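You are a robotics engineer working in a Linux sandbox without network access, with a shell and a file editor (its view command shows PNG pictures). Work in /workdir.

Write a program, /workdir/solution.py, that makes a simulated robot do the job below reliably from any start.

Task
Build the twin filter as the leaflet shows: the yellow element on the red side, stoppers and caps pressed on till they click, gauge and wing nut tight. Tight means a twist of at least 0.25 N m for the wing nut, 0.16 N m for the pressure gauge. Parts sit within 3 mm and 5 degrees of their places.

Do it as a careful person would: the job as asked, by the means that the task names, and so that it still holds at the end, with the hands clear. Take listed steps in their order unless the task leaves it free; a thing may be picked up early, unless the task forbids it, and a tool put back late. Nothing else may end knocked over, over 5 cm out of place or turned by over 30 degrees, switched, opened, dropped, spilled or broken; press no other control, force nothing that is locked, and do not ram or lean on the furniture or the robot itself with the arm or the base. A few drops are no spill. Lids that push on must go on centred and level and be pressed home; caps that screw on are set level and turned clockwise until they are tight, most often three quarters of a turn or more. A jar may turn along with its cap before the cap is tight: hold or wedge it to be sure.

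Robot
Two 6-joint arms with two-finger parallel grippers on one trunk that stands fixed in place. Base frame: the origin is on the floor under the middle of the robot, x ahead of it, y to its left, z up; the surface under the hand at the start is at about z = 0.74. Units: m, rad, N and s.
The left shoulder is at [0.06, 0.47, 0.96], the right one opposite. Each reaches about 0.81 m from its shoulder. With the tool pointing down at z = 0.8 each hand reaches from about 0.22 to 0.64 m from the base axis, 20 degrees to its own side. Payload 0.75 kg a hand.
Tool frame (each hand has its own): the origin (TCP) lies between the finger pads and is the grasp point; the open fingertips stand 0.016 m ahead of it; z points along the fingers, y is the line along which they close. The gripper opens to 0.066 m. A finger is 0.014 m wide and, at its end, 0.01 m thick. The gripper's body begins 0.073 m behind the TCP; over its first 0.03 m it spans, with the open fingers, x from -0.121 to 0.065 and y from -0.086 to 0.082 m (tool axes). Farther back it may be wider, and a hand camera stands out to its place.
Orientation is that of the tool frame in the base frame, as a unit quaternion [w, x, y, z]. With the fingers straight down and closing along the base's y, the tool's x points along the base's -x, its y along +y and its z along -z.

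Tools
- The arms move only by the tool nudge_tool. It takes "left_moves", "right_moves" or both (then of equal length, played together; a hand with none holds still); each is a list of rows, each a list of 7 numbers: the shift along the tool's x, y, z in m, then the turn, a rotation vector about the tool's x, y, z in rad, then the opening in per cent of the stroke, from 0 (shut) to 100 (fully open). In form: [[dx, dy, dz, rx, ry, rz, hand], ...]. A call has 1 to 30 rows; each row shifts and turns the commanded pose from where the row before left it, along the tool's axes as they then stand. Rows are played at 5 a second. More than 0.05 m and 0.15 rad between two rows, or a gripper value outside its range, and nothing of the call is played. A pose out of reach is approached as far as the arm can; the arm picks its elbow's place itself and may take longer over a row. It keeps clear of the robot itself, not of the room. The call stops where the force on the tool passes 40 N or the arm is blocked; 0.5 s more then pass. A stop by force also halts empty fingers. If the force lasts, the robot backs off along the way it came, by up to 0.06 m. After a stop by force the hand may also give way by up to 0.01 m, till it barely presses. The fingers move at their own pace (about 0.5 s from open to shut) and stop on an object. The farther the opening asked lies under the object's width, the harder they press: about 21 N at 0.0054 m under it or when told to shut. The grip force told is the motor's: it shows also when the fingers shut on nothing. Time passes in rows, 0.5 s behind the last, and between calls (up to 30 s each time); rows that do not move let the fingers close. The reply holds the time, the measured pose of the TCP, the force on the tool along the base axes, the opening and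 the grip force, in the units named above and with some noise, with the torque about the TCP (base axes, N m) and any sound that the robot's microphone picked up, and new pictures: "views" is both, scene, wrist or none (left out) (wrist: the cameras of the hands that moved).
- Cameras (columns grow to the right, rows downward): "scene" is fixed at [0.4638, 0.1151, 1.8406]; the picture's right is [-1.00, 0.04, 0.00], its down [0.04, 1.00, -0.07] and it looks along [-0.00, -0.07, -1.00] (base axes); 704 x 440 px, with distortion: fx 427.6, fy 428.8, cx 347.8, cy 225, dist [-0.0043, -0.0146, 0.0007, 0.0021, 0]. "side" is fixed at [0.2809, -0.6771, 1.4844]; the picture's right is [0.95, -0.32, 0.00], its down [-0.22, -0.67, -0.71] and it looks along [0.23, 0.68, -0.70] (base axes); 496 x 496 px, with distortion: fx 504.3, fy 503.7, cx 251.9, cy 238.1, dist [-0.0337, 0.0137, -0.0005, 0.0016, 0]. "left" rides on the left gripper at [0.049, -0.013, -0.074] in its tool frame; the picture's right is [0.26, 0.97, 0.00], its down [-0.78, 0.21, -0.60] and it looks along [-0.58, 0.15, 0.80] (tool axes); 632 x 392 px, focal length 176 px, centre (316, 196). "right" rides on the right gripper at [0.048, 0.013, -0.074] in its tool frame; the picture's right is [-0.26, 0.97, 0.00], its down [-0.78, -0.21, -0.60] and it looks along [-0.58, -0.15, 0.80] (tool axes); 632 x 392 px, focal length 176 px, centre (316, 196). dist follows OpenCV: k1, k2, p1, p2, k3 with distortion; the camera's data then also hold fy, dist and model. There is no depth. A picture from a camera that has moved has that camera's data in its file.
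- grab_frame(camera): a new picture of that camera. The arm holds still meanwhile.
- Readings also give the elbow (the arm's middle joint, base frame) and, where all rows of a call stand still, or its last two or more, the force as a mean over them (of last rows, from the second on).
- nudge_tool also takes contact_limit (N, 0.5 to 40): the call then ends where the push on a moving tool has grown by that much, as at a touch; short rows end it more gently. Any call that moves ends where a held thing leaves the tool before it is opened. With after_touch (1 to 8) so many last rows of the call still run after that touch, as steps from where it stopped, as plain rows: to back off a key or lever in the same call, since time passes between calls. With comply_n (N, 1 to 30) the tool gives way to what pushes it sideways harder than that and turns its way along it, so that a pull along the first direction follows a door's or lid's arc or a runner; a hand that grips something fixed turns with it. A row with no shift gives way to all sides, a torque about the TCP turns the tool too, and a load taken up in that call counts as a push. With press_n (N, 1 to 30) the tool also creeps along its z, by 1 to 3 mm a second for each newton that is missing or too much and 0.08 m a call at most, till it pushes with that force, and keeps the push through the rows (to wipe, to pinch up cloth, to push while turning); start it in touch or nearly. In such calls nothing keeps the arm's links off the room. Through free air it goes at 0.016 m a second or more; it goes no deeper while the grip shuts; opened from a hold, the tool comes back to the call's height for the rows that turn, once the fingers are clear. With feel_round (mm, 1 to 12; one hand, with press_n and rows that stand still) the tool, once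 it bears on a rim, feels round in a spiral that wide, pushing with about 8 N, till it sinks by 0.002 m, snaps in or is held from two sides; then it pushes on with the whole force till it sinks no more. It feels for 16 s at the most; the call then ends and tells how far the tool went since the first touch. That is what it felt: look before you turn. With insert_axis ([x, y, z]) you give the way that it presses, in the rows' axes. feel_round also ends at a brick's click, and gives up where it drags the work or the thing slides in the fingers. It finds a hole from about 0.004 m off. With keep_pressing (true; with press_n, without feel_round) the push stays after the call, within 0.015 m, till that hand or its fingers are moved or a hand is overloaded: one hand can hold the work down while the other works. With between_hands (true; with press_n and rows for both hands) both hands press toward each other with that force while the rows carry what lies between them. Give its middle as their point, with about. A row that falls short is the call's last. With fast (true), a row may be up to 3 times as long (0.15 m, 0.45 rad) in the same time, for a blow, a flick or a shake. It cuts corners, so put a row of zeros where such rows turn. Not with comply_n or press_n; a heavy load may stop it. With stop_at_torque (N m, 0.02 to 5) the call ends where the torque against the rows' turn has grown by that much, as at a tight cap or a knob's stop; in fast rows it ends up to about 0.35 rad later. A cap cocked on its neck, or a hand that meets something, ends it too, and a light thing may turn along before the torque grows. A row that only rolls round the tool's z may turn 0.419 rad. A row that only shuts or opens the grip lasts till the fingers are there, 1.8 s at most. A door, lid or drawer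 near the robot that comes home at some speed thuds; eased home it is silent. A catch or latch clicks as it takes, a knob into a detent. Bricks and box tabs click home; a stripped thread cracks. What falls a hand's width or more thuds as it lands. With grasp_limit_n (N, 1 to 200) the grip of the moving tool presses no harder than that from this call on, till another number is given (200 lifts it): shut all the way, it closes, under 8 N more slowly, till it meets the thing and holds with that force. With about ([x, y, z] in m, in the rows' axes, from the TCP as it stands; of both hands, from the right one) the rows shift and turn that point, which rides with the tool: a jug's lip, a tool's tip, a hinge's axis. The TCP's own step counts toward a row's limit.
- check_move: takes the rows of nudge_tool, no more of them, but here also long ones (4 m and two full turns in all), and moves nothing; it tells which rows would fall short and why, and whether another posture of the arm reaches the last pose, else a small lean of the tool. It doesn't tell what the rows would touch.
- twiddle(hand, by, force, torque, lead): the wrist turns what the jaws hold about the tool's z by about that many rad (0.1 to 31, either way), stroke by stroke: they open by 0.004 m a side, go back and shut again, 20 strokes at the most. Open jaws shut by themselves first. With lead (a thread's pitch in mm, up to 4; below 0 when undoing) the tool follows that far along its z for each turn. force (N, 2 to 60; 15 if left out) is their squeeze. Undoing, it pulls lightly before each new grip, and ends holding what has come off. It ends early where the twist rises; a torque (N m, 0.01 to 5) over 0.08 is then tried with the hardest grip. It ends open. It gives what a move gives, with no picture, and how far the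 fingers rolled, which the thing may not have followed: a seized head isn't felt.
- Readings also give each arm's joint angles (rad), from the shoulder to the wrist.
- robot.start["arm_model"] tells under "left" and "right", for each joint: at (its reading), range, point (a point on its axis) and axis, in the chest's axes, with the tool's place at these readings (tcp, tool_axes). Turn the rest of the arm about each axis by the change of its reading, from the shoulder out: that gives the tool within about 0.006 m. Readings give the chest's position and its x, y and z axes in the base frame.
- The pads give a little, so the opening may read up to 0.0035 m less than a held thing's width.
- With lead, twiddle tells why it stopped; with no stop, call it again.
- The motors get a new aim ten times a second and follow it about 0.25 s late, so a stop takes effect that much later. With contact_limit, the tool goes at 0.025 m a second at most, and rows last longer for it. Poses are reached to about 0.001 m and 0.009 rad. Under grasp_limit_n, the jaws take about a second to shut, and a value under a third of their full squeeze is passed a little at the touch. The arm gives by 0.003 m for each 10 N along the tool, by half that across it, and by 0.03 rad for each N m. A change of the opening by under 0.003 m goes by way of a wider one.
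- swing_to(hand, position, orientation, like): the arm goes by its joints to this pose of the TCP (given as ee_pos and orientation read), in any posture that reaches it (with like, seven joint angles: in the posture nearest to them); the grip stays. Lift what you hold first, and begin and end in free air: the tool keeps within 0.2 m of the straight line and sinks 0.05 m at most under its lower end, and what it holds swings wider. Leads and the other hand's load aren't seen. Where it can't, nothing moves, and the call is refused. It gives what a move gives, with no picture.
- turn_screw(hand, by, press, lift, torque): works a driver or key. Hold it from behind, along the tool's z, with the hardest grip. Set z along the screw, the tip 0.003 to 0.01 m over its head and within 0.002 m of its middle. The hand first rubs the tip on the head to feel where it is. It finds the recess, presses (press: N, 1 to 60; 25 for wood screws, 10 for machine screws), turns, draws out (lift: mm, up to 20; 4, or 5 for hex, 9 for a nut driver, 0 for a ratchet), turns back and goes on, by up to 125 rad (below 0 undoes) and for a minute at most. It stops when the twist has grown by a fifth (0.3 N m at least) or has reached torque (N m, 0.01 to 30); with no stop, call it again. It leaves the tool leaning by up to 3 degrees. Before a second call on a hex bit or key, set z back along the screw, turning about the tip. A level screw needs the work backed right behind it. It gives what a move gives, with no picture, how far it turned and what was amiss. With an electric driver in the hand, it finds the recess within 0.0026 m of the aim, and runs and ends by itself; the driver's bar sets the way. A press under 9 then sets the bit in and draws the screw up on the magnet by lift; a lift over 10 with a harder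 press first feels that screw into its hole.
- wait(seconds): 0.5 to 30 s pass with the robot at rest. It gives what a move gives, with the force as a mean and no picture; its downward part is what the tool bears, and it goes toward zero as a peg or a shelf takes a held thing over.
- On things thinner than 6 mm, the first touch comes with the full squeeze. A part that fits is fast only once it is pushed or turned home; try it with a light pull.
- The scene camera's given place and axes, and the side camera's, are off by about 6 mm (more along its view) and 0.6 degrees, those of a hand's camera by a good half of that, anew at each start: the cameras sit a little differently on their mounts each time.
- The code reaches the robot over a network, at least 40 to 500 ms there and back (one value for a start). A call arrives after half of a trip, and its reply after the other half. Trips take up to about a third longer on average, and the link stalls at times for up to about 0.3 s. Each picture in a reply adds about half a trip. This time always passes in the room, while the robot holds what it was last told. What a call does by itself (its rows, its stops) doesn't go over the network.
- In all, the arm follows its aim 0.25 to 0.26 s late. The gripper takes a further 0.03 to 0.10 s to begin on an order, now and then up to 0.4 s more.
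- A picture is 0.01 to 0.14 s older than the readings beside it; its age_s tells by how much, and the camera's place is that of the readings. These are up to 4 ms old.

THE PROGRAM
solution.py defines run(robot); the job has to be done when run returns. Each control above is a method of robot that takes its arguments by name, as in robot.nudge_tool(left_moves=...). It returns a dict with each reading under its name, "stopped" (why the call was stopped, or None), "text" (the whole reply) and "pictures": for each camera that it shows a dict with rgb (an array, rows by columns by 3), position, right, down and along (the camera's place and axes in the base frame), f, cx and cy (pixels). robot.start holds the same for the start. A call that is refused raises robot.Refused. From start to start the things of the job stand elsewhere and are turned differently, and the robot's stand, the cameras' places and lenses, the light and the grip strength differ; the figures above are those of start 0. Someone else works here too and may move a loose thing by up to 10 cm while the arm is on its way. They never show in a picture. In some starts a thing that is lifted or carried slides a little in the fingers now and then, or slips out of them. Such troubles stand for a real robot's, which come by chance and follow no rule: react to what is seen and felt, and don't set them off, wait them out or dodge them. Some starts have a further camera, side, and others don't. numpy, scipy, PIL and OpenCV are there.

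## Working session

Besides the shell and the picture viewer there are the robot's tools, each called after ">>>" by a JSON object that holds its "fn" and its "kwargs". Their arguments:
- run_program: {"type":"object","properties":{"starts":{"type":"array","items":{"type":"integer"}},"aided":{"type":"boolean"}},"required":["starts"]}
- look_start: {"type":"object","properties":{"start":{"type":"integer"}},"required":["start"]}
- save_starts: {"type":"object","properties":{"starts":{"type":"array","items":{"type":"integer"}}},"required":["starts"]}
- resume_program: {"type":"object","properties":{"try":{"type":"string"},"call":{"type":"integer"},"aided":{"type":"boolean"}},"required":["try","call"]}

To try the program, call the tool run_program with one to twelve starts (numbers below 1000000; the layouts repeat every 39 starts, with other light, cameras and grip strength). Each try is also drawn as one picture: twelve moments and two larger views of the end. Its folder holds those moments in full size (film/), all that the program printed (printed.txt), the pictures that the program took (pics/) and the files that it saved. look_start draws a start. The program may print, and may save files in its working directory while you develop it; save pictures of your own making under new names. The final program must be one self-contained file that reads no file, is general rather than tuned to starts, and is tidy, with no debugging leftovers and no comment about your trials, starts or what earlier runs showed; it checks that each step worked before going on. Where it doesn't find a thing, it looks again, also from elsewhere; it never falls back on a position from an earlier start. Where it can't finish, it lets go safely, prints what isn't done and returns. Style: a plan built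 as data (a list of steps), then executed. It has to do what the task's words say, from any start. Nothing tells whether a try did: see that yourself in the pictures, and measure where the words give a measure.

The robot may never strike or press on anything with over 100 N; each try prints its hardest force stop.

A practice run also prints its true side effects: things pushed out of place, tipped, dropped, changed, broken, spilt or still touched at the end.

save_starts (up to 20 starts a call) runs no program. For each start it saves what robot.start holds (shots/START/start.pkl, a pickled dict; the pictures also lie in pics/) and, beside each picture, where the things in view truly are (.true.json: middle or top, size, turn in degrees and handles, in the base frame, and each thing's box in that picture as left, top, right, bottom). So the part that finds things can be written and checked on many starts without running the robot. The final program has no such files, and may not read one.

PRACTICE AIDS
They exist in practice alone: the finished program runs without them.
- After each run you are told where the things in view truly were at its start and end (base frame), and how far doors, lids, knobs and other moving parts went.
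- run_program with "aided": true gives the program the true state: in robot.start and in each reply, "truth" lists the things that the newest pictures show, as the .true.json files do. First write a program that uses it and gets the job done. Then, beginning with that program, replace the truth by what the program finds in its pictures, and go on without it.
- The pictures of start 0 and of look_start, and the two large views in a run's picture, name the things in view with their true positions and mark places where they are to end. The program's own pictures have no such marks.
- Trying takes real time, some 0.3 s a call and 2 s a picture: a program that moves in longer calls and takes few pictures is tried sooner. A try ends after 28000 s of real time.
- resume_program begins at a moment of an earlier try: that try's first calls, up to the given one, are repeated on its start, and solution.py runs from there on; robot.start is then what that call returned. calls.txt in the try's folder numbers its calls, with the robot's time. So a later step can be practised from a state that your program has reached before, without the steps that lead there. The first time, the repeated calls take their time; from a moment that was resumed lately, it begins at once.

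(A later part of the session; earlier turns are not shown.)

>>> {"fn": "run_program", "kwargs": {"starts": [107,78,40,42,43,45,49,50,52,53]}}

```text
start 107: the program crashed; ended at 2528 s after 1163 calls; force stops 1, the hardest at 40 N; side effects: none; picture: runs/018_start107/film.png
truly, at the start (base frame, m): filter base middle [0.398, 0.015, 0.832], turned -89.0 degrees; seal ring middle [0.575, 0.318, 0.742], turned -31.0 degrees; yellow filter element middle [0.594, 0.166, 0.777], turned 46.0 degrees; polished tube middle [0.56, 0.084, 0.797], turned -113.0 degrees; tube lid middle [0.533, -0.177, 0.755], turned -68.0 degrees; seal ring middle [0.348, 0.385, 0.742], turned -139.0 degrees; white filter element middle [0.499, 0.239, 0.777], turned -47.0 degrees; polished tube middle [0.528, -0.039, 0.797], turned -152.0 degrees; tube lid middle [0.537, -0.387, 0.755], turned 10.0 degrees; blue yoke middle [0.389, -0.358, 0.755], turned -78.0 degrees; green stopper middle [0.524, 0.173, 0.753], turned 150.0 degrees; red port cap middle [0.612, -0.017, 0.749], turned -108.0 degrees; green stopper middle [0.279, -0.046, 0.753], turned -106.0 degrees; blue port cap middle [0.617, -0.221, 0.749], turned 139.0 degrees; wing nut middle [0.312, -0.405, 0.749], turned 171.0 degrees; pressure gauge middle [0.516, -0.271, 0.757], turned -71.0 degrees
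truly, at the end (base frame, m): filter base middle [0.394, 0.011, 0.832], turned -87.0 degrees; seal ring middle [0.416, -0.046, 0.772], turned -130.0 degrees; yellow filter element middle [0.409, 0.07, 0.824], turned 21.0 degrees; polished tube middle [0.41, 0.071, 0.832], turned -124.0 degrees; tube lid middle [0.416, -0.045, 0.897], turned -50.0 degrees; seal ring middle [0.409, 0.071, 0.772], turned -41.0 degrees; white filter element middle [0.415, -0.045, 0.824], turned 78.0 degrees; polished tube middle [0.415, -0.045, 0.832], turned -149.0 degrees; tube lid middle [0.41, 0.071, 0.897], turned -17.0 degrees; blue yoke middle [0.413, 0.013, 0.908], turned 93.0 degrees; green stopper middle [0.409, 0.07, 0.865], turned 167.0 degrees; red port cap middle [0.354, 0.091, 0.782], turned -128.0 degrees; green stopper middle [0.415, -0.045, 0.865], turned -120.0 degrees; blue port cap middle [0.363, -0.072, 0.782], turned -128.0 degrees; wing nut middle [0.329, -0.392, 0.748], turned -154.0 degrees; pressure gauge middle [0.358, 0.01, 0.792], turned -159.0 degrees
Trying again: the left arm was stopped: stopped in row 1 (left hand): the force on the tool passed its limit at 40 N (the readings are from after the stop); the commanded pose is now the measured one.
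Trying again: the right arm was stopped: stopped in row 4 (right hand): the held thing left the tool; the commanded pose is now the measured one.
Trying again: no hand can get at the wing nut.
Trying again: no hand can get at the wing nut.
Trying again: no hand can get at the wing nut.
Trying again: no hand can get at the wing nut.
Trying again: no hand can get at the wing nut.
Trying again: no hand can get at the wing nut.
Trying again: no hand can get at the wing nut.
Trying again: no hand can get at the wing nut.
Trying again: no hand can get at the wing nut.
Trying again: no hand can get at the wing nut.
Trying again: no hand can get at the wing nut.
Trying again: no hand can get at the wing nut.
Traceback (most recent call last):
  File "/workdir/src/l_job.py", line 162, in run
    self.work_on(step)
    ~~~~~~~~~~~~^^^^^^
  File "/workdir/src/l_job.py", line 98, in work_on
    raise Lost(f"no hand can get at the {step.kind.name}")
c_arm.Lost: no hand can get at the wing nut

During handling of the above exception, another exception occurred:

Traceback (most recent call last):
  File "solution.py", line 3, in run
    def run(robot): rig3.main(robot)
                    ~~~~~~~~~^^^^^^^
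  File "/workdir/dev/rig3.py", line 123, in main
    try: l_job.run(P)
         ~~~~~~~~~^^^
  File "/workdir/src/l_job.py", line 175, in run
    job.run()
    ~~~~~~~^^
  File "/workdir/src/l_job.py", line 166, in run
    cell.robot.say('TROUBLE', trouble)  #dev
    ~~~~~~~~~~~~~~^^^^^^^^^^^^^^^^^^^^
  File "/workdir/dev/rig3.py", line 71, in say
    if s.troubles==s.most: s.troubles+=1;raise RuntimeError('too many troubles')
                                         ^^^^^^^^^^^^^^^^^^^^^^^^^^^^^^^^^^^^^^^
RuntimeError: too many troubles

start 78: the program ran to its end; ended at 2889 s after 1331 calls; force stops 0; side effects: none; picture: runs/018_start78/film.png
truly, at the start (base frame, m): filter base middle [0.44, 0.045, 0.832], turned 24.0 degrees; seal ring middle [0.4, 0.274, 0.751], turned 178.0 degrees; yellow filter element middle [0.432, 0.443, 0.777], turned -164.0 degrees; polished tube middle [0.648, 0.132, 0.797], turned 59.0 degrees; tube lid middle [0.659, -0.245, 0.755], turned 40.0 degrees; seal ring middle [0.509, 0.43, 0.742], turned 31.0 degrees; white filter element middle [0.646, 0.209, 0.777], turned 20.0 degrees; polished tube middle [0.689, -0.059, 0.797], turned 3.0 degrees; tube lid middle [0.495, -0.376, 0.755], turned -132.0 degrees; blue yoke middle [0.545, -0.133, 0.757], turned -156.0 degrees; green stopper middle [0.674, 0.27, 0.753], turned -19.0 degrees; red port cap middle [0.638, 0.054, 0.749], turned -73.0 degrees; green stopper middle [0.572, 0.276, 0.753], turned -131.0 degrees; blue port cap middle [0.578, -0.214, 0.749], turned -107.0 degrees; wing nut middle [0.414, -0.139, 0.762], turned -2.0 degrees; pressure gauge middle [0.331, -0.17, 0.757], turned -129.0 degrees
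truly, at the end (base frame, m): filter base middle [0.423, 0.069, 0.832], turned 5.0 degrees; seal ring middle [0.364, 0.082, 0.772], turned 127.0 degrees; yellow filter element middle [0.364, 0.083, 0.824], turned -160.0 degrees; polished tube middle [0.364, 0.082, 0.832], turned 120.0 degrees; tube lid middle [0.479, 0.092, 0.897], turned 87.0 degrees; seal ring middle [0.48, 0.092, 0.772], turned 50.0 degrees; white filter element middle [0.48, 0.092, 0.824], turned -51.0 degrees; polished tube middle [0.48, 0.092, 0.832], turned 31.0 degrees; tube lid middle [0.364, 0.082, 0.897], turned -168.0 degrees; blue yoke middle [0.422, 0.087, 0.908], turned -175.0 degrees; green stopper middle [0.48, 0.092, 0.865], turned -72.0 degrees; red port cap middle [0.345, 0.026, 0.782], turned -28.0 degrees; green stopper middle [0.364, 0.083, 0.865], turned 174.0 degrees; blue port cap middle [0.508, 0.04, 0.782], turned -132.0 degrees; wing nut middle [0.422, 0.087, 0.927], turned -60.0 degrees; pressure gauge middle [0.426, 0.033, 0.792], turned 160.0 degrees
Trying again: the left arm was stopped: stopped in row 1 (left hand): the held thing left the tool; the commanded pose is now the measured one.
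Trying again: no hand can get at the seal ring.
Trying again: no hand can get at the seal ring.
Trying again: no hand can get at the seal ring.
Trying again: no hand can get at the seal ring.
Trying again: no hand can get at the seal ring.
Trying again: no hand can get at the seal ring.
Trying again: no hand can get at the seal ring.
Trying again: no hand can get at the seal ring.
Trying again: no hand can get at the seal ring.
The twin filter is built.

start 40: the program ran to its end; ended at 2184 s after 1081 calls; force stops 0; side effects: none; picture: runs/018_start40/film.png
truly, at the start (base frame, m): filter base middle [0.37, 0.15, 0.832], turned -90.0 degrees; seal ring middle [0.576, 0.319, 0.742], turned 23.0 degrees; yellow filter element middle [0.431, 0.48, 0.777], turned 93.0 degrees; polished tube middle [0.509, 0.135, 0.797], turned 49.0 degrees; tube lid middle [0.557, -0.099, 0.755], turned -103.0 degrees; seal ring middle [0.238, 0.186, 0.742], turned -170.0 degrees; white filter element middle [0.433, 0.359, 0.777], turned -31.0 degrees; polished tube middle [0.254, 0.26, 0.797], turned 178.0 degrees; tube lid middle [0.593, -0.202, 0.755], turned 126.0 degrees; blue yoke middle [0.41, -0.283, 0.751], turned 78.0 degrees; green stopper middle [0.381, 0.543, 0.753], turned -102.0 degrees; red port cap middle [0.492, 0.24, 0.749], turned -20.0 degrees; green stopper middle [0.245, 0.339, 0.762], turned 65.0 degrees; blue port cap middle [0.564, -0.03, 0.749], turned 103.0 degrees; wing nut middle [0.309, -0.123, 0.762], turned -134.0 degrees; pressure gauge middle [0.536, 0.049, 0.757], turned -71.0 degrees
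truly, at the end (base frame, m): filter base middle [0.364, 0.149, 0.832], turned -92.0 degrees; seal ring middle [0.384, 0.206, 0.772], turned -9.0 degrees; yellow filter element middle [0.384, 0.206, 0.824], turned -16.0 degrees; polished tube middle [0.38, 0.09, 0.832], turned 17.0 degrees; tube lid middle [0.38, 0.09, 0.897], turned -59.0 degrees; seal ring middle [0.38, 0.09, 0.772], turned 111.0 degrees; white filter element middle [0.38, 0.09, 0.824], turned -115.0 degrees; polished tube middle [0.384, 0.205, 0.832], turned 145.0 degrees; tube lid middle [0.385, 0.206, 0.897], turned -160.0 degrees; blue yoke middle [0.382, 0.149, 0.908], turned -93.0 degrees; green stopper middle [0.384, 0.206, 0.865], turned -150.0 degrees; red port cap middle [0.331, 0.232, 0.782], turned 8.0 degrees; green stopper middle [0.38, 0.09, 0.865], turned 52.0 degrees; blue port cap middle [0.324, 0.068, 0.782], turned 152.0 degrees; wing nut middle [0.382, 0.148, 0.927], turned -166.0 degrees; pressure gauge middle [0.328, 0.15, 0.792], turned 3.0 degrees
The twin filter is built.

start 42: the program ran to its end; ended at 2389 s after 1330 calls; force stops 0; side effects: none; picture: runs/018_start42/film.png
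truly, at the start (base frame, m): filter base middle [0.47, -0.05, 0.832], turned -90.0 degrees; seal ring middle [0.452, 0.331, 0.742], turned -91.0 degrees; yellow filter element middle [0.358, -0.036, 0.777], turned -119.0 degrees; polished tube middle [0.642, 0.246, 0.797], turned 69.0 degrees; tube lid middle [0.545, -0.316, 0.755], turned 77.0 degrees; seal ring middle [0.645, 0.119, 0.742], turned 116.0 degrees; white filter element middle [0.549, 0.322, 0.777], turned -102.0 degrees; polished tube middle [0.687, -0.024, 0.797], turned 87.0 degrees; tube lid middle [0.629, -0.21, 0.755], turned 22.0 degrees; blue yoke middle [0.528, -0.451, 0.751], turned 169.0 degrees; green stopper middle [0.446, 0.217, 0.762], turned 96.0 degrees; red port cap middle [0.523, -0.416, 0.749], turned 74.0 degrees; green stopper middle [0.324, -0.104, 0.753], turned -152.0 degrees; blue port cap middle [0.701, -0.226, 0.749], turned 133.0 degrees; wing nut middle [0.408, -0.409, 0.762], turned 70.0 degrees; pressure gauge middle [0.327, -0.446, 0.757], turned -98.0 degrees
truly, at the end (base frame, m): filter base middle [0.467, -0.05, 0.832], turned -90.0 degrees; seal ring middle [0.486, 0.007, 0.772], turned 4.0 degrees; yellow filter element middle [0.485, 0.008, 0.824], turned -105.0 degrees; polished tube middle [0.486, 0.008, 0.832], turned 37.0 degrees; tube lid middle [0.485, 0.008, 0.897], turned 38.0 degrees; seal ring middle [0.485, -0.109, 0.772], turned 130.0 degrees; white filter element middle [0.484, -0.108, 0.824], turned -27.0 degrees; polished tube middle [0.485, -0.108, 0.832], turned 166.0 degrees; tube lid middle [0.486, -0.108, 0.897], turned 37.0 degrees; blue yoke middle [0.486, -0.051, 0.908], turned -89.0 degrees; green stopper middle [0.485, 0.008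, 0.865], turned 155.0 degrees; red port cap middle [0.432, 0.032, 0.782], turned -156.0 degrees; green stopper middle [0.484, -0.108, 0.865], turned -152.0 degrees; blue port cap middle [0.43, -0.132, 0.782], turned 86.0 degrees; wing nut middle [0.485, -0.051, 0.927], turned -77.0 degrees; pressure gauge middle [0.431, -0.05, 0.792], turned 111.0 degrees
Trying again: the right arm was stopped: stopped in row 9 (right hand): the held thing left the tool; the commanded pose is now the measured one.
Trying again: the right arm cannot reach that far.
The twin filter is built.

start 43: the program ran to its end; ended at 2481 s after 1360 calls; force stops 0; side effects: none; picture: runs/018_start43/film.png
truly, at the start (base frame, m): filter base middle [0.325, -0.054, 0.832], turned 64.0 degrees; seal ring middle [0.555, 0.166, 0.742], turned -106.0 degrees; yellow filter element middle [0.545, 0.322, 0.777], turned -175.0 degrees; polished tube middle [0.519, 0.08, 0.797], turned 101.0 degrees; tube lid middle [0.446, -0.266, 0.755], turned 146.0 degrees; seal ring middle [0.424, 0.228, 0.747], turned -89.0 degrees; white filter element middle [0.461, 0.318, 0.777], turned -87.0 degrees; polished tube middle [0.507, -0.004, 0.797], turned -119.0 degrees; tube lid middle [0.453, -0.443, 0.755], turned -60.0 degrees; blue yoke middle [0.36, -0.354, 0.76], turned -177.0 degrees; green stopper middle [0.276, 0.324, 0.753], turned -148.0 degrees; red port cap middle [0.623, -0.285, 0.749], turned 98.0 degrees; green stopper middle [0.303, 0.22, 0.763], turned -57.0 degrees; blue port cap middle [0.516, -0.193, 0.749], turned -124.0 degrees; wing nut middle [0.247, -0.375, 0.762], turned -173.0 degrees; pressure gauge middle [0.505, -0.356, 0.757], turned 70.0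 degrees
truly, at the end (base frame, m): filter base middle [0.323, -0.069, 0.832], turned 59.0 degrees; seal ring middle [0.337, -0.01, 0.772], turned -108.0 degrees; yellow filter element middle [0.278, -0.11, 0.824], turned -67.0 degrees; polished tube middle [0.337, -0.01, 0.832], turned 71.0 degrees; tube lid middle [0.278, -0.109, 0.897], turned 173.0 degrees; seal ring middle [0.278, -0.11, 0.772], turned 171.0 degrees; white filter element middle [0.337, -0.01, 0.824], turned -133.0 degrees; polished tube middle [0.278, -0.109, 0.832], turned -150.0 degrees; tube lid middle [0.338, -0.01, 0.897], turned -20.0 degrees; blue yoke middle [0.308, -0.059, 0.908], turned -121.0 degrees; green stopper middle [0.278, -0.11, 0.865], turned 20.0 degrees; red port cap middle [0.312, -0.158, 0.782], turned -146.0 degrees; green stopper middle [0.337, -0.01, 0.865], turned -72.0 degrees; blue port cap middle [0.396, -0.017, 0.782], turned -95.0 degrees; wing nut middle [0.307, -0.06, 0.927], turned -162.0 degrees; pressure gauge middle [0.354, -0.087, 0.792], turned 160.0 degrees
The twin filter is built.

start 45: the program crashed; ended at 1672 s after 490 calls; force stops 0; side effects: none; picture: runs/018_start45/film.png
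truly, at the start (base frame, m): filter base middle [0.403, 0.019, 0.832], turned -83.0 degrees; seal ring middle [0.447, 0.374, 0.742], turned -47.0 degrees; yellow filter element middle [0.598, 0.162, 0.777], turned 96.0 degrees; polished tube middle [0.553, 0.087, 0.797], turned -160.0 degrees; tube lid middle [0.608, -0.18, 0.755], turned 81.0 degrees; seal ring middle [0.326, 0.391, 0.742], turned -28.0 degrees; white filter element middle [0.613, 0.24, 0.777], turned -119.0 degrees; polished tube middle [0.585, -0.087, 0.797], turned -106.0 degrees; tube lid middle [0.532, -0.233, 0.755], turned -97.0 degrees; blue yoke middle [0.625, -0.332, 0.746], turned -26.0 degrees; green stopper middle [0.461, 0.233, 0.753], turned 96.0 degrees; red port cap middle [0.519, -0.095, 0.749], turned -65.0 degrees; green stopper middle [0.273, -0.083, 0.753], turned 166.0 degrees; blue port cap middle [0.532, -0.167, 0.749], turned -122.0 degrees; wing nut middle [0.393, -0.249, 0.762], turned -115.0 degrees; pressure gauge middle [0.328, -0.39, 0.757], turned 72.0 degrees
truly, at the end (base frame, m): filter base middle [0.405, 0.017, 0.832], turned -84.0 degrees; seal ring middle [0.447, 0.374, 0.742], turned -47.0 degrees; yellow filter element middle [0.598, 0.162, 0.777], turned 96.0 degrees; polished tube middle [0.553, 0.087, 0.797], turned -160.0 degrees; tube lid middle [0.608, -0.18, 0.755], turned 81.0 degrees; seal ring middle [0.326, 0.391, 0.742], turned -28.0 degrees; white filter element middle [0.613, 0.24, 0.777], turned -119.0 degrees; polished tube middle [0.585, -0.087, 0.797], turned -106.0 degrees; tube lid middle [0.532, -0.233, 0.755], turned -97.0 degrees; blue yoke middle [0.625, -0.332, 0.746], turned -26.0 degrees; green stopper middle [0.461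, 0.233, 0.753], turned 96.0 degrees; red port cap middle [0.519, -0.095, 0.749], turned -65.0 degrees; green stopper middle [0.273, -0.083, 0.753], turned 166.0 degrees; blue port cap middle [0.532, -0.167, 0.749], turned -122.0 degrees; wing nut middle [0.393, -0.249, 0.762], turned -115.0 degrees; pressure gauge middle [0.397, -0.003, 0.793], turned 165.0 degrees
Trying again: the pressure gauge is not where it was.
Trying again: the pressure gauge has left its place.
Trying again: the jaws did not close on the pressure gauge.
Trying again: the jaws did not close on the pressure gauge.
Trying again: the jaws did not close on the pressure gauge.
Trying again: the jaws did not close on the pressure gauge.
Trying again: the jaws did not close on the pressure gauge.
Trying again: the jaws did not close on the pressure gauge.
Trying again: the jaws did not close on the pressure gauge.
Trying again: the jaws did not close on the pressure gauge.
Trying again: the jaws did not close on the pressure gauge.
Trying again: the jaws did not close on the pressure gauge.
Trying again: the jaws did not close on the pressure gauge.
Trying again: the jaws did not close on the pressure gauge.
Traceback (most recent call last):
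  File "/workdir/src/l_job.py", line 162, in run
    self.work_on(step)
    ~~~~~~~~~~~~^^^^^^
  File "/workdir/src/l_job.py", line 106, in work_on
    hand.pick(part, grip, tool, held, over)
    ~~~~~~~~~^^^^^^^^^^^^^^^^^^^^^^^^^^^^^^
  File "/workdir/src/j_handling.py", line 114, in pick
    self.take_hold(part, grip, tool, held)
    ~~~~~~~~~~~~~~^^^^^^^^^^^^^^^^^^^^^^^^
  File "/workdir/src/j_handling.py", line 104, in take_hold
    raise Lost(f"the jaws did not close on the {part.kind.name}")
c_arm.Lost: the jaws did not close on the pressure gauge

During handling of the above exception, another exception occurred:

Traceback (most recent call last):
  File "solution.py", line 3, in run
    def run(robot): rig3.main(robot)
                    ~~~~~~~~~^^^^^^^
  File "/workdir/dev/rig3.py", line 123, in main
    try: l_job.run(P)
         ~~~~~~~~~^^^
  File "/workdir/src/l_job.py", line 175, in run
    job.run()
    ~~~~~~~^^
  File "/workdir/src/l_job.py", line 166, in run
    cell.robot.say('TROUBLE', trouble)  #dev
    ~~~~~~~~~~~~~~^^^^^^^^^^^^^^^^^^^^
  File "/workdir/dev/rig3.py", line 71, in say
    if s.troubles==s.most: s.troubles+=1;raise RuntimeError('too many troubles')
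                                         ^^^^^^^^^^^^^^^^^^^^^^^^^^^^^^^^^^^^^^^
RuntimeError: too many troubles

start 49: the program ran to its end; ended at 1995 s after 1058 calls; force stops 0; side effects: none; picture: runs/018_start49/film.png
truly, at the start (base frame, m): filter base middle [0.375, 0.026, 0.832], turned -90.0 degrees; seal ring middle [0.252, 0.348, 0.748], turned 31.0 degrees; yellow filter element middle [0.509, 0.032, 0.777], turned 28.0 degrees; polished tube middle [0.441, -0.169, 0.797], turned 109.0 degrees; tube lid middle [0.45, -0.267, 0.755], turned -166.0 degrees; seal ring middle [0.389, 0.247, 0.754], turned -14.0 degrees; white filter element middle [0.532, 0.294, 0.777], turned -166.0 degrees; polished tube middle [0.502, -0.07, 0.797], turned -12.0 degrees; tube lid middle [0.626, -0.188, 0.755], turned 121.0 degrees; blue yoke middle [0.348, -0.319, 0.762], turned -88.0 degrees; green stopper middle [0.527, 0.179, 0.753], turned -147.0 degrees; red port cap middle [0.518, -0.316, 0.749], turned 43.0 degrees; green stopper middle [0.523, 0.389, 0.753], turned 33.0 degrees; blue port cap middle [0.513, -0.148, 0.749], turned -109.0 degrees; wing nut middle [0.255, 0.051, 0.753], turned -158.0 degrees; pressure gauge middle [0.251, -0.047, 0.757], turned -122.0 degrees
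truly, at the end (base frame, m): filter base middle [0.36, 0.035, 0.832], turned -94.0 degrees; seal ring middle [0.374, -0.024, 0.772], turned -100.0 degrees; yellow filter element middle [0.383, 0.092, 0.824], turned -4.0 degrees; polished tube middle [0.375, -0.024, 0.832], turned 134.0 degrees; tube lid middle [0.383, 0.092, 0.897], turned -36.0 degrees; seal ring middle [0.383, 0.092, 0.772], turned -160.0 degrees; white filter element middle [0.374, -0.024, 0.824], turned 144.0 degrees; polished tube middle [0.383, 0.092, 0.832], turned -5.0 degrees; tube lid middle [0.374, -0.024, 0.897], turned 147.0 degrees; blue yoke middle [0.379, 0.034, 0.908], turned 86.0 degrees; green stopper middle [0.374, -0.024, 0.865], turned 179.0 degrees; red port cap middle [0.33, 0.12, 0.782], turned 24.0 degrees; green stopper middle [0.383, 0.092, 0.865], turned -17.0 degrees; blue port cap middle [0.319, -0.044, 0.782], turned -172.0 degrees; wing nut middle [0.378, 0.034, 0.927], turned -108.0 degrees; pressure gauge middle [0.325, 0.038, 0.792], turned 85.0 degrees
Trying again: the blue yoke is not where it was.
The twin filter is built.

start 50: the program ran to its end; ended at 2573 s after 1372 calls; force stops 0; side effects: none; picture: runs/018_start50/film.png
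truly, at the start (base frame, m): filter base middle [0.375, -0.011, 0.832], turned -86.0 degrees; seal ring middle [0.299, 0.358, 0.742], turned 49.0 degrees; yellow filter element middle [0.585, 0.209, 0.777], turned -158.0 degrees; polished tube middle [0.625, 0.113, 0.797], turned 155.0 degrees; tube lid middle [0.562, -0.175, 0.755], turned 82.0 degrees; seal ring middle [0.44, 0.388, 0.742], turned 29.0 degrees; white filter element middle [0.481, 0.247, 0.777], turned 8.0 degrees; polished tube middle [0.634, 0.002, 0.797], turned -120.0 degrees; tube lid middle [0.523, -0.085, 0.755], turned -90.0 degrees; blue yoke middle [0.412, -0.321, 0.763], turned 103.0 degrees; green stopper middle [0.561, 0.337, 0.753], turned -69.0 degrees; red port cap middle [0.608, -0.062, 0.749], turned 175.0 degrees; green stopper middle [0.489, 0.157, 0.753], turned -46.0 degrees; blue port cap middle [0.498, 0.054, 0.749], turned 15.0 degrees; wing nut middle [0.525, -0.317, 0.753], turned -76.0 degrees; pressure gauge middle [0.584, -0.256, 0.757], turned -22.0 degrees
truly, at the end (base frame, m): filter base middle [0.369, -0.007, 0.832], turned -92.0 degrees; seal ring middle [0.385, -0.066, 0.772], turned 86.0 degrees; yellow filter element middle [0.388, 0.05, 0.824], turned 171.0 degrees; polished tube middle [0.388, 0.05, 0.832], turned 169.0 degrees; tube lid middle [0.388, 0.05, 0.897], turned 111.0 degrees; seal ring middle [0.388, 0.05, 0.772], turned 80.0 degrees; white filter element middle [0.385, -0.066, 0.824], turned 128.0 degrees; polished tube middle [0.385, -0.066, 0.832], turned -78.0 degrees; tube lid middle [0.384, -0.066, 0.897], turned -78.0 degrees; blue yoke middle [0.386, -0.007, 0.908], turned -93.0 degrees; green stopper middle [0.388, 0.05,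 0.865], turned -106.0 degrees; red port cap middle [0.335, 0.076, 0.782], turned 147.0 degrees; green stopper middle [0.385, -0.066, 0.865], turned -57.0 degrees; blue port cap middle [0.33, -0.088, 0.782], turned -31.0 degrees; wing nut middle [0.387, -0.008, 0.927], turned -62.0 degrees; pressure gauge middle [0.333, -0.006, 0.792], turned 35.0 degrees
Trying again: the left arm cannot reach that far.
Trying again: the seal ring is not where it was.
Trying again: the left arm cannot reach that far.
Trying again: the jaws did not close on the wing nut.
Standing back: the right arm was stopped: stopped in row 7 (right hand): the held thing left the tool; the commanded pose is now the measured one.
The twin filter is built.

start 52: the program ran to its end; ended at 1969 s after 1031 calls; force stops 0; side effects: none; picture: runs/018_start52/film.png
truly, at the start (base frame, m): filter base middle [0.363, -0.03, 0.832], turned -93.0 degrees; seal ring middle [0.298, 0.317, 0.742], turned 2.0 degrees; yellow filter element middle [0.513, 0.197, 0.777], turned 128.0 degrees; polished tube middle [0.601, -0.09, 0.797], turned 65.0 degrees; tube lid middle [0.459, -0.305, 0.755], turned 9.0 degrees; seal ring middle [0.235, 0.007, 0.742], turned 18.0 degrees; white filter element middle [0.435, 0.332, 0.777], turned -38.0 degrees; polished tube middle [0.51, -0.102, 0.797], turned 77.0 degrees; tube lid middle [0.571, -0.216, 0.755], turned -85.0 degrees; blue yoke middle [0.328, -0.372, 0.755], turned 174.0 degrees; green stopper middle [0.39, 0.134, 0.762], turned -42.0 degrees; red port cap middle [0.433, -0.464, 0.749], turned 167.0 degrees; green stopper middle [0.478, 0.0, 0.753], turned -159.0 degrees; blue port cap middle [0.468, -0.236, 0.749],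 turned 168.0 degrees; wing nut middle [0.627, -0.376, 0.753], turned 97.0 degrees; pressure gauge middle [0.498, -0.39, 0.757], turned 135.0 degrees
truly, at the end (base frame, m): filter base middle [0.364, -0.031, 0.832], turned -94.0 degrees; seal ring middle [0.378, -0.09, 0.772], turned -17.0 degrees; yellow filter element middle [0.385, 0.026, 0.824], turned 95.0 degrees; polished tube middle [0.379, -0.09, 0.832], turned 151.0 degrees; tube lid middle [0.386, 0.026, 0.897], turned -25.0 degrees; seal ring middle [0.385, 0.026, 0.772], turned 134.0 degrees; white filter element middle [0.378, -0.09, 0.824], turned 89.0 degrees; polished tube middle [0.386, 0.026, 0.832], turned 117.0 degrees; tube lid middle [0.379, -0.09, 0.897], turned -58.0 degrees; blue yoke middle [0.382, -0.033, 0.908], turned -94.0 degrees; green stopper middle [0.385, 0.026, 0.865], turned -60.0 degrees; red port cap middle [0.333, 0.053, 0.782], turned -11.0 degrees; green stopper middle [0.378, -0.09, 0.865], turned -88.0 degrees; blue port cap middle [0.323, -0.11, 0.782], turned -147.0 degrees; wing nut middle [0.382, -0.032, 0.927], turned 135.0 degrees; pressure gauge middle [0.328, -0.029, 0.792], turned 27.0 degrees
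The twin filter is built.

start 53: the program ran to its end; ended at 2069 s after 1122 calls; force stops 0; side effects: none; picture: runs/018_start53/film.png
truly, at the start (base frame, m): filter base middle [0.338, -0.021, 0.832], turned -84.0 degrees; seal ring middle [0.439, 0.261, 0.752], turned 53.0 degrees; yellow filter element middle [0.478, -0.006, 0.777], turned -177.0 degrees; polished tube middle [0.631, -0.091, 0.797], turned 89.0 degrees; tube lid middle [0.498, -0.34, 0.755], turned 65.0 degrees; seal ring middle [0.302, 0.349, 0.742], turned 33.0 degrees; white filter element middle [0.576, 0.327, 0.777], turned 0.0 degrees; polished tube middle [0.523, -0.098, 0.797], turned 16.0 degrees; tube lid middle [0.611, -0.255, 0.755], turned -8.0 degrees; blue yoke middle [0.341, -0.332, 0.763], turned -21.0 degrees; green stopper middle [0.479, 0.357, 0.753], turned 61.0 degrees; red port cap middle [0.625, 0.036, 0.749], turned -7.0 degrees; green stopper middle [0.604, 0.156, 0.753], turned 157.0 degrees; blue port cap middle [0.639, -0.18, 0.749], turned -94.0 degrees; wing nut middle [0.532, -0.179, 0.753], turned 160.0 degrees; pressure gauge middle [0.462, -0.236, 0.757], turned 172.0 degrees
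truly, at the end (base frame, m): filter base middle [0.331, -0.027, 0.832], turned -85.0 degrees; seal ring middle [0.344, 0.032, 0.772], turned 31.0 degrees; yellow filter element middle [0.344, 0.032, 0.824], turned -173.0 degrees; polished tube middle [0.355, -0.083, 0.832], turned 170.0 degrees; tube lid middle [0.344, 0.032, 0.897], turned 85.0 degrees; seal ring middle [0.354, -0.083, 0.772], turned -149.0 degrees; white filter element middle [0.354, -0.083, 0.824], turned -59.0 degrees; polished tube middle [0.344, 0.033, 0.832], turned 49.0 degrees; tube lid middle [0.355, -0.083, 0.897], turned 28.0 degrees; blue yoke middle [0.35, -0.026, 0.908], turned -85.0 degrees; green stopper middle [0.344, 0.032, 0.865], turned 0.0 degrees; red port cap middle [0.288, 0.051, 0.782], turned -88.0 degrees; green stopper middle [0.354, -0.083, 0.865], turned 103.0 degrees; blue port cap middle [0.303, -0.112, 0.782], turned 36.0 degrees; wing nut middle [0.349, -0.026, 0.927], turned 97.0 degrees; pressure gauge middle [0.295, -0.03, 0.792], turned -79.0 degrees
Trying again: the seal ring is not where it was.
The twin filter is built.
```

```bash
cd /workdir; ls; ls runs | tail -30; wc -l src/*.py; df -h . | tail -1; free -m
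```

```text
dev
pics
runs
shots
solution.py
src
start0
tmp
014_start14
014_start16
014_start20
014_start25
014_start29
014_start6
015_start1
015_start18
015_start29
015_start35
015_start6
016_start44
016_start46
016_start47
016_start48
016_start55
016_start63
016_start68
016_start76
017_start68
018_start107
018_start40
018_start42
018_start43
018_start45
018_start49
018_start50
018_start52
018_start53
018_start78
   100 src/a_geometry.py
   114 src/b_shapes.py
   278 src/c_arm.py
   259 src/d_fitting.py
   201 src/e_parts.py
   220 src/ee_finding.py
   127 src/f_space.py
    62 src/g_calibration.py
   112 src/h_grasps.py
   260 src/i_cell.py
   391 src/j_handling.py
   159 src/k_planning.py
   182 src/l_job.py
  2465 total
/dev/vda        252G  4.1G   78G   5% /
               total        used        free      shared  buff/cache   available
Mem:            3987         364        3140          13         720        3622
Swap:              0           0           0
```

```bash
cd /workdir; cat dev/lg.sh; cat dev/stub.py; cat dev/build.py; cat dev/ed.py; cat dev/rig3.py
```

```text
lg () 
{ 
    awk -v a=$2 -v b=$3 '{n=substr($1,2)+0} n>=a&&n<=b' runs/$1/log.txt | sed 's/^\[\([0-9]*\) [0-9]*s\] */\1 /; s/  */ /g; s/F \[[^]]*\] //' | cut -c1-110
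}
import sys; sys.path[:0]=['/workdir/dev','/workdir/src']
import rig3
def run(robot): rig3.main(robot)
"""joins src/*.py into one file; python dev/build.py [target]"""
import glob,re,sys
HEAD='''"""Builds the twin filter with two arms.

PLAN lists the leaflet's steps. The program calibrates both hand cameras on the filter base, finds
the parts by fitting their edges to its pictures and works through the plan. Each part is lined up
under the hand's camera and checked by sight, sound or twist; after any trouble the hands are
cleared, the table is looked over again and the step is planned anew.
"""
'''
text='\n\n'.join(''.join(l for l in open(f) if not l.rstrip().endswith('#dev')).strip('\n')+'\n' for f in sorted(glob.glob('/workdir/src/*.py')))
text=HEAD+text
assert '#dev' not in text and 'robot.say' not in text
compile(text,'solution.py','exec')
open(sys.argv[1] if sys.argv[1:] else '/workdir/solution.py','w').write(text)
print(len(text.splitlines()),'lines, longest',max(map(len,text.splitlines())))
def sub(f,a,b,n=1):
    p='/workdir/src/'+f;s=open(p).read();assert s.count(a)>=1,(f,a);assert n!=1 or s.count(a)==1,(f,a,s.count(a));open(p,'w').write(s.replace(a,b))
"""development rig for the whole job: logging proxy, truth comparison, resume"""
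import sys; sys.path[:0]=['/workdir/dev','/workdir/src']
import os
os.environ.setdefault('OPENBLAS_NUM_THREADS','1')
import builtins,pickle,time,traceback
import numpy as np
builtins.tw=lambda x:np.r_[x[:3]*1e3,x[3:]*180/np.pi].round(1)
import l_job
from l_job import *
np.set_printoptions(precision=1,suppress=True,linewidth=200)
ALL=KINDS+(EDGEWISE_YOKE,)
K={k.name:k for k in KINDS}
def truth_pose(t): return frame([t['centre'][0],t['centre'][1],t['foot_top_z'][0]],rot_z(t['yaw']*DEG))
def unpack(p): return {**p,'rgb':cv2.imdecode(p['png'],1)[:,:,::-1].copy()}
def entries(run):
    import glob
    for name in sorted(glob.glob(f'/workdir/runs/{run}/log*.pkl')):
      with open(name,'rb') as f:
        while True:
            try: yield pickle.load(f)
            except (EOFError,pickle.UnpicklingError): break
def snapshot(cell):
    ix=lambda p:next((i for i,q in enumerate(cell.parts) if q is p),None)
    return dict(base=cell.base,parts=[(ALL.index(p.kind),p.pose,p.cov,p.step and PLAN.index(p.step),p.on_base,p.done,p.doubted) for p in cell.parts],
      **{a.side:dict(read=a.read,off=a.offsets,mount=a.mount,root=a.linkage.root,cmd=a.command,sense=a.sense,op=a.opening,jaws=a.jaws,held=a.held,grasp=a.grasp,part=a.part and ix(a.part),play=(a.play.terms.copy(),a.play.cov.astype(np.float32))) for a in cell.arms})
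def statics(cell):
    c=cell.calibration
    return dict(fix=[((LEAFLET,*BOARDS).index(s),T) for s,T in cell.fixtures],scene=cell.scene,table=cell.table,cal=(c.first,c.values,c.cov,[(cell.arms.index(v[0]),*v[1:]) for v in c.views]))
def restore(cell,run,n):
    """the cell as it was when call n of that run had returned; gives that entry"""
    for e in entries(run):
        if e['n']==n: break
    x=e['ctx'];S=pickle.load(open(f'/workdir/runs/{run}/state.pkl','rb'))
    cell.fixtures=[((LEAFLET,*BOARDS)[i],T) for i,T in S['fix']];cell.base=x['base'];cell.scene=S['scene'];cell.table=S['table']
    c=cell.calibration=Calibration(cell.arms,S['cal'][0]);c.values,c.cov=S['cal'][1:3];c.views=[(cell.arms[v[0]],*v[1:]) for v in S['cal'][3]]
    cell.parts=[Part(ALL[k],P,cov,None if s is None else PLAN[s],*r) for k,P,cov,s,*r in x['parts']]
    for a in cell.arms:
        d=x[a.side];a.offsets,a.mount,a.linkage,a.command,a.sense,a.jaws,a.held,a.grasp=d['off'],d['mount'],Linkage(d['root']),d['cmd'],d['sense'],d['jaws'],d['held'],d['grasp']
        a.part=None if d['part'] is None else cell.parts[d['part']];a.play.terms,a.play.cov=d['play'][0],d['play'][1].astype(float)
        a.read,a.opening=d['read'],d['op']
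        if a.side+'_opening' in e['reply']: a.take(e['reply'])
    return e
class Quiet:
    """stands in for the robot offline"""
    def __init__(s,start): s.start=start
    def __getattr__(s,k): return print if k=='say' else (lambda *a,**k:None)
def offline(run,n):
    job=Job(Quiet(next(entries(run))['reply']));e=restore(job.cell,run,n);return job,e
def picture_of(cell,e):
    (c,p),=e['reply']['pictures'].items();pic=Picture(unpack(p))
    if c in SIDES:
        a=cell.arms[SIDES.index(c)];a.take(e['reply']);pic.pose=a.pose@a.mount;pic.screens=[(finger_shape(round(a.opening*500)),a.pose)]
    else: pic.pose=cell.scene
    return pic
class Proxy:
    def __init__(s,robot,first=0):
        s._r=robot;s.start=robot.start;s.Refused=robot.Refused;s.n=first;s.f=open('log.pkl','wb');s.t=open('log.txt','w');s.cell=None;s.label='';s.now=robot.start.get('t',0)
        s.truth=[];s.tb=None;s._truth(robot.start);s._dump('start',{},robot.start);s.cpu=time.process_time()
    def _truth(s,r):
        if r.get('truth'):
            s.truth=r['truth'];s.tb=next((t for t in s.truth if t['name']=='filter base'),s.tb)
    def _dump(s,name,k,r):
        r=dict(r)
        if 'pictures' in r: r['pictures']={c:{**{a:b for a,b in p.items() if a!='rgb'},'png':cv2.imencode('.png',np.ascontiguousarray(p['rgb'][:,:,::-1]))[1]} for c,p in r['pictures'].items()}
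        pickle.dump(dict(n=s.n,call=name,args=k,reply=r,tag=s.label,ctx=snapshot(s.cell) if s.cell else {}),s.f);s.f.flush()
        if s.f.tell()>33e6: s.f=open('log%05d.pkl'%s.n,'wb')
    troubles=0;most=14
    def say(s,*a):
        print(f'[{s.n} {s.now:.0f}s]',*a,file=s.t,flush=True)
        s.troubles+=str(a[0]).startswith('TROUBLE')
        if s.troubles==s.most: s.troubles+=1;raise RuntimeError('too many troubles')
    def job(s,job): s.cell=job.cell
    def tag(s,name): s.label=name
    def near_truth(s,part):
        """the true part of that name nearest to this one: miss in mm (cell frame), tilt"""
        if not s.truth: return ''
        shift=s.cell.base[:3,3]-truth_pose(s.tb)[:3,3];c=apply(part.pose,UP*part.kind.height*MM/2)
        d=[((np.array(t['centre'])+shift-c)*1e3,t) for t in s.truth if t['name']==part.kind.name]
        if not d: return 'true: not in view'
        m,t=min(d,key=lambda x:norm(x[0]));return f"true-est {m.round(0)} tilt {t['tilt']:.0f}"+(' WRONG' if norm(m)>10 else '')
    def found(s,merit,part,take,least):
        if take or merit>0.6 and least<.6: s.say('  found' if take else '  skip',part.kind.name,'%.2f'%merit,(part.middle*1e3).round(),'tilt %.0f'%(tilt(part.pose)/DEG),s.near_truth(part))
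    def gone(s,part,fit):
        if fit.score<.4 and fit.count>.3*len(part.kind.shape.points): s.say('  weak',part.kind.name,'%.2f %d/%d'%(fit.score,fit.count,len(part.kind.shape.points)),part.step and 'fitted',s.near_truth(part))
    def stock(s):
        s.label='';s.say('STOCK missing',[k.name for k in s.cell.missing()]);s.surveyed()
    def surveyed(s): pickle.dump(statics(s.cell),open('state.pkl','wb'))
    def move(s,step,m): s.say('MOVE',step.name,'|',m.arm and m.arm.side,m.part and m.part.kind.name,'cost %.1f'%m.cost,'' if m.place is None else ('to',(m.place[:2,3]*1e3).round()),'cpu %.0f'%(time.process_time()-s.cpu))
    def on_base(s,kind,place):
        if not s.truth: return ''
        B=truth_pose(s.tb);c=[(apply(inverse(B),t['centre'])*1e3-np.array(place)-(0,0,kind.height/2),t) for t in s.truth if t['name']==kind.name]
        if not c: return 'not in view'
        d,t=min(c,key=lambda x:norm(x[0]));return f"true {d.round(1)} tilt {t['tilt']:.0f}"
    def done(s,step): s.say('DONE',step.name,s.on_base(step.kind,step.place),s.tb and (s.tb['centre'][:2],s.tb['yaw']))
    def __getattr__(s,name):
        fn=getattr(s._r,name)
        def call(**k):
            r=fn(**k);s.n+=1;s.now=r.get('t',s.now);s._truth(r);s._dump(name,k,r)
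            ex=[l for l in r['text'].split('\n') if not l.startswith(('left_','right_','chest','t:','stops so far','truth')) and 'joints allow' not in l and name!='grab_frame']
            if ex: s.say('TEXT',[e[:200] for e in ex])
            return r
        return call
def hand_log(hand,seat,what):
    a=hand.arm;now=a.pose@a.held;r=hand.cell.robot;extra=''
    if what=='hover':
        st=[st for st in PLAN if st.kind is a.part.kind];st=min(st,key=lambda st:norm((hand.cell.base@st.seat-seat)[:3,3]));extra=r.on_base(st.kind,st.place)
    hand.say('   ',what,((inverse(seat)@now)[:3,3]*1e3).round(1),'tilt %.1f'%(norm(turn_between(now[:3,2],seat[:3,2]))/DEG),'F',np.round(a.reply[a.side+'_contact_force']),'op %.1f'%(a.opening*1e3),extra)
Hand.log=hand_log
def serial(fn):
    import fcntl,ctypes,gc
    def call(*a,**k):
        with open('/tmp/rig3.lock%d'%(os.getpid()%2),'w') as f:
            try: return fn(*a,**k)
            finally: gc.collect();ctypes.CDLL(None).malloc_trim(0)
    return call
def main(robot,resume=None):
    Cell.sort_out=serial(Cell.sort_out)
    P=Proxy(robot,resume[1] if resume else 0)
    if resume:
        def survey(cell): restore(cell,*resume)
        Cell.survey=survey
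    try: l_job.run(P)
    except BaseException:
        P.say('CRASH',traceback.format_exc());raise
    import resource;P.say('END cpu %.0f rss %.0f'%(time.process_time()-P.cpu,resource.getrusage(0).ru_maxrss/1e3))
```

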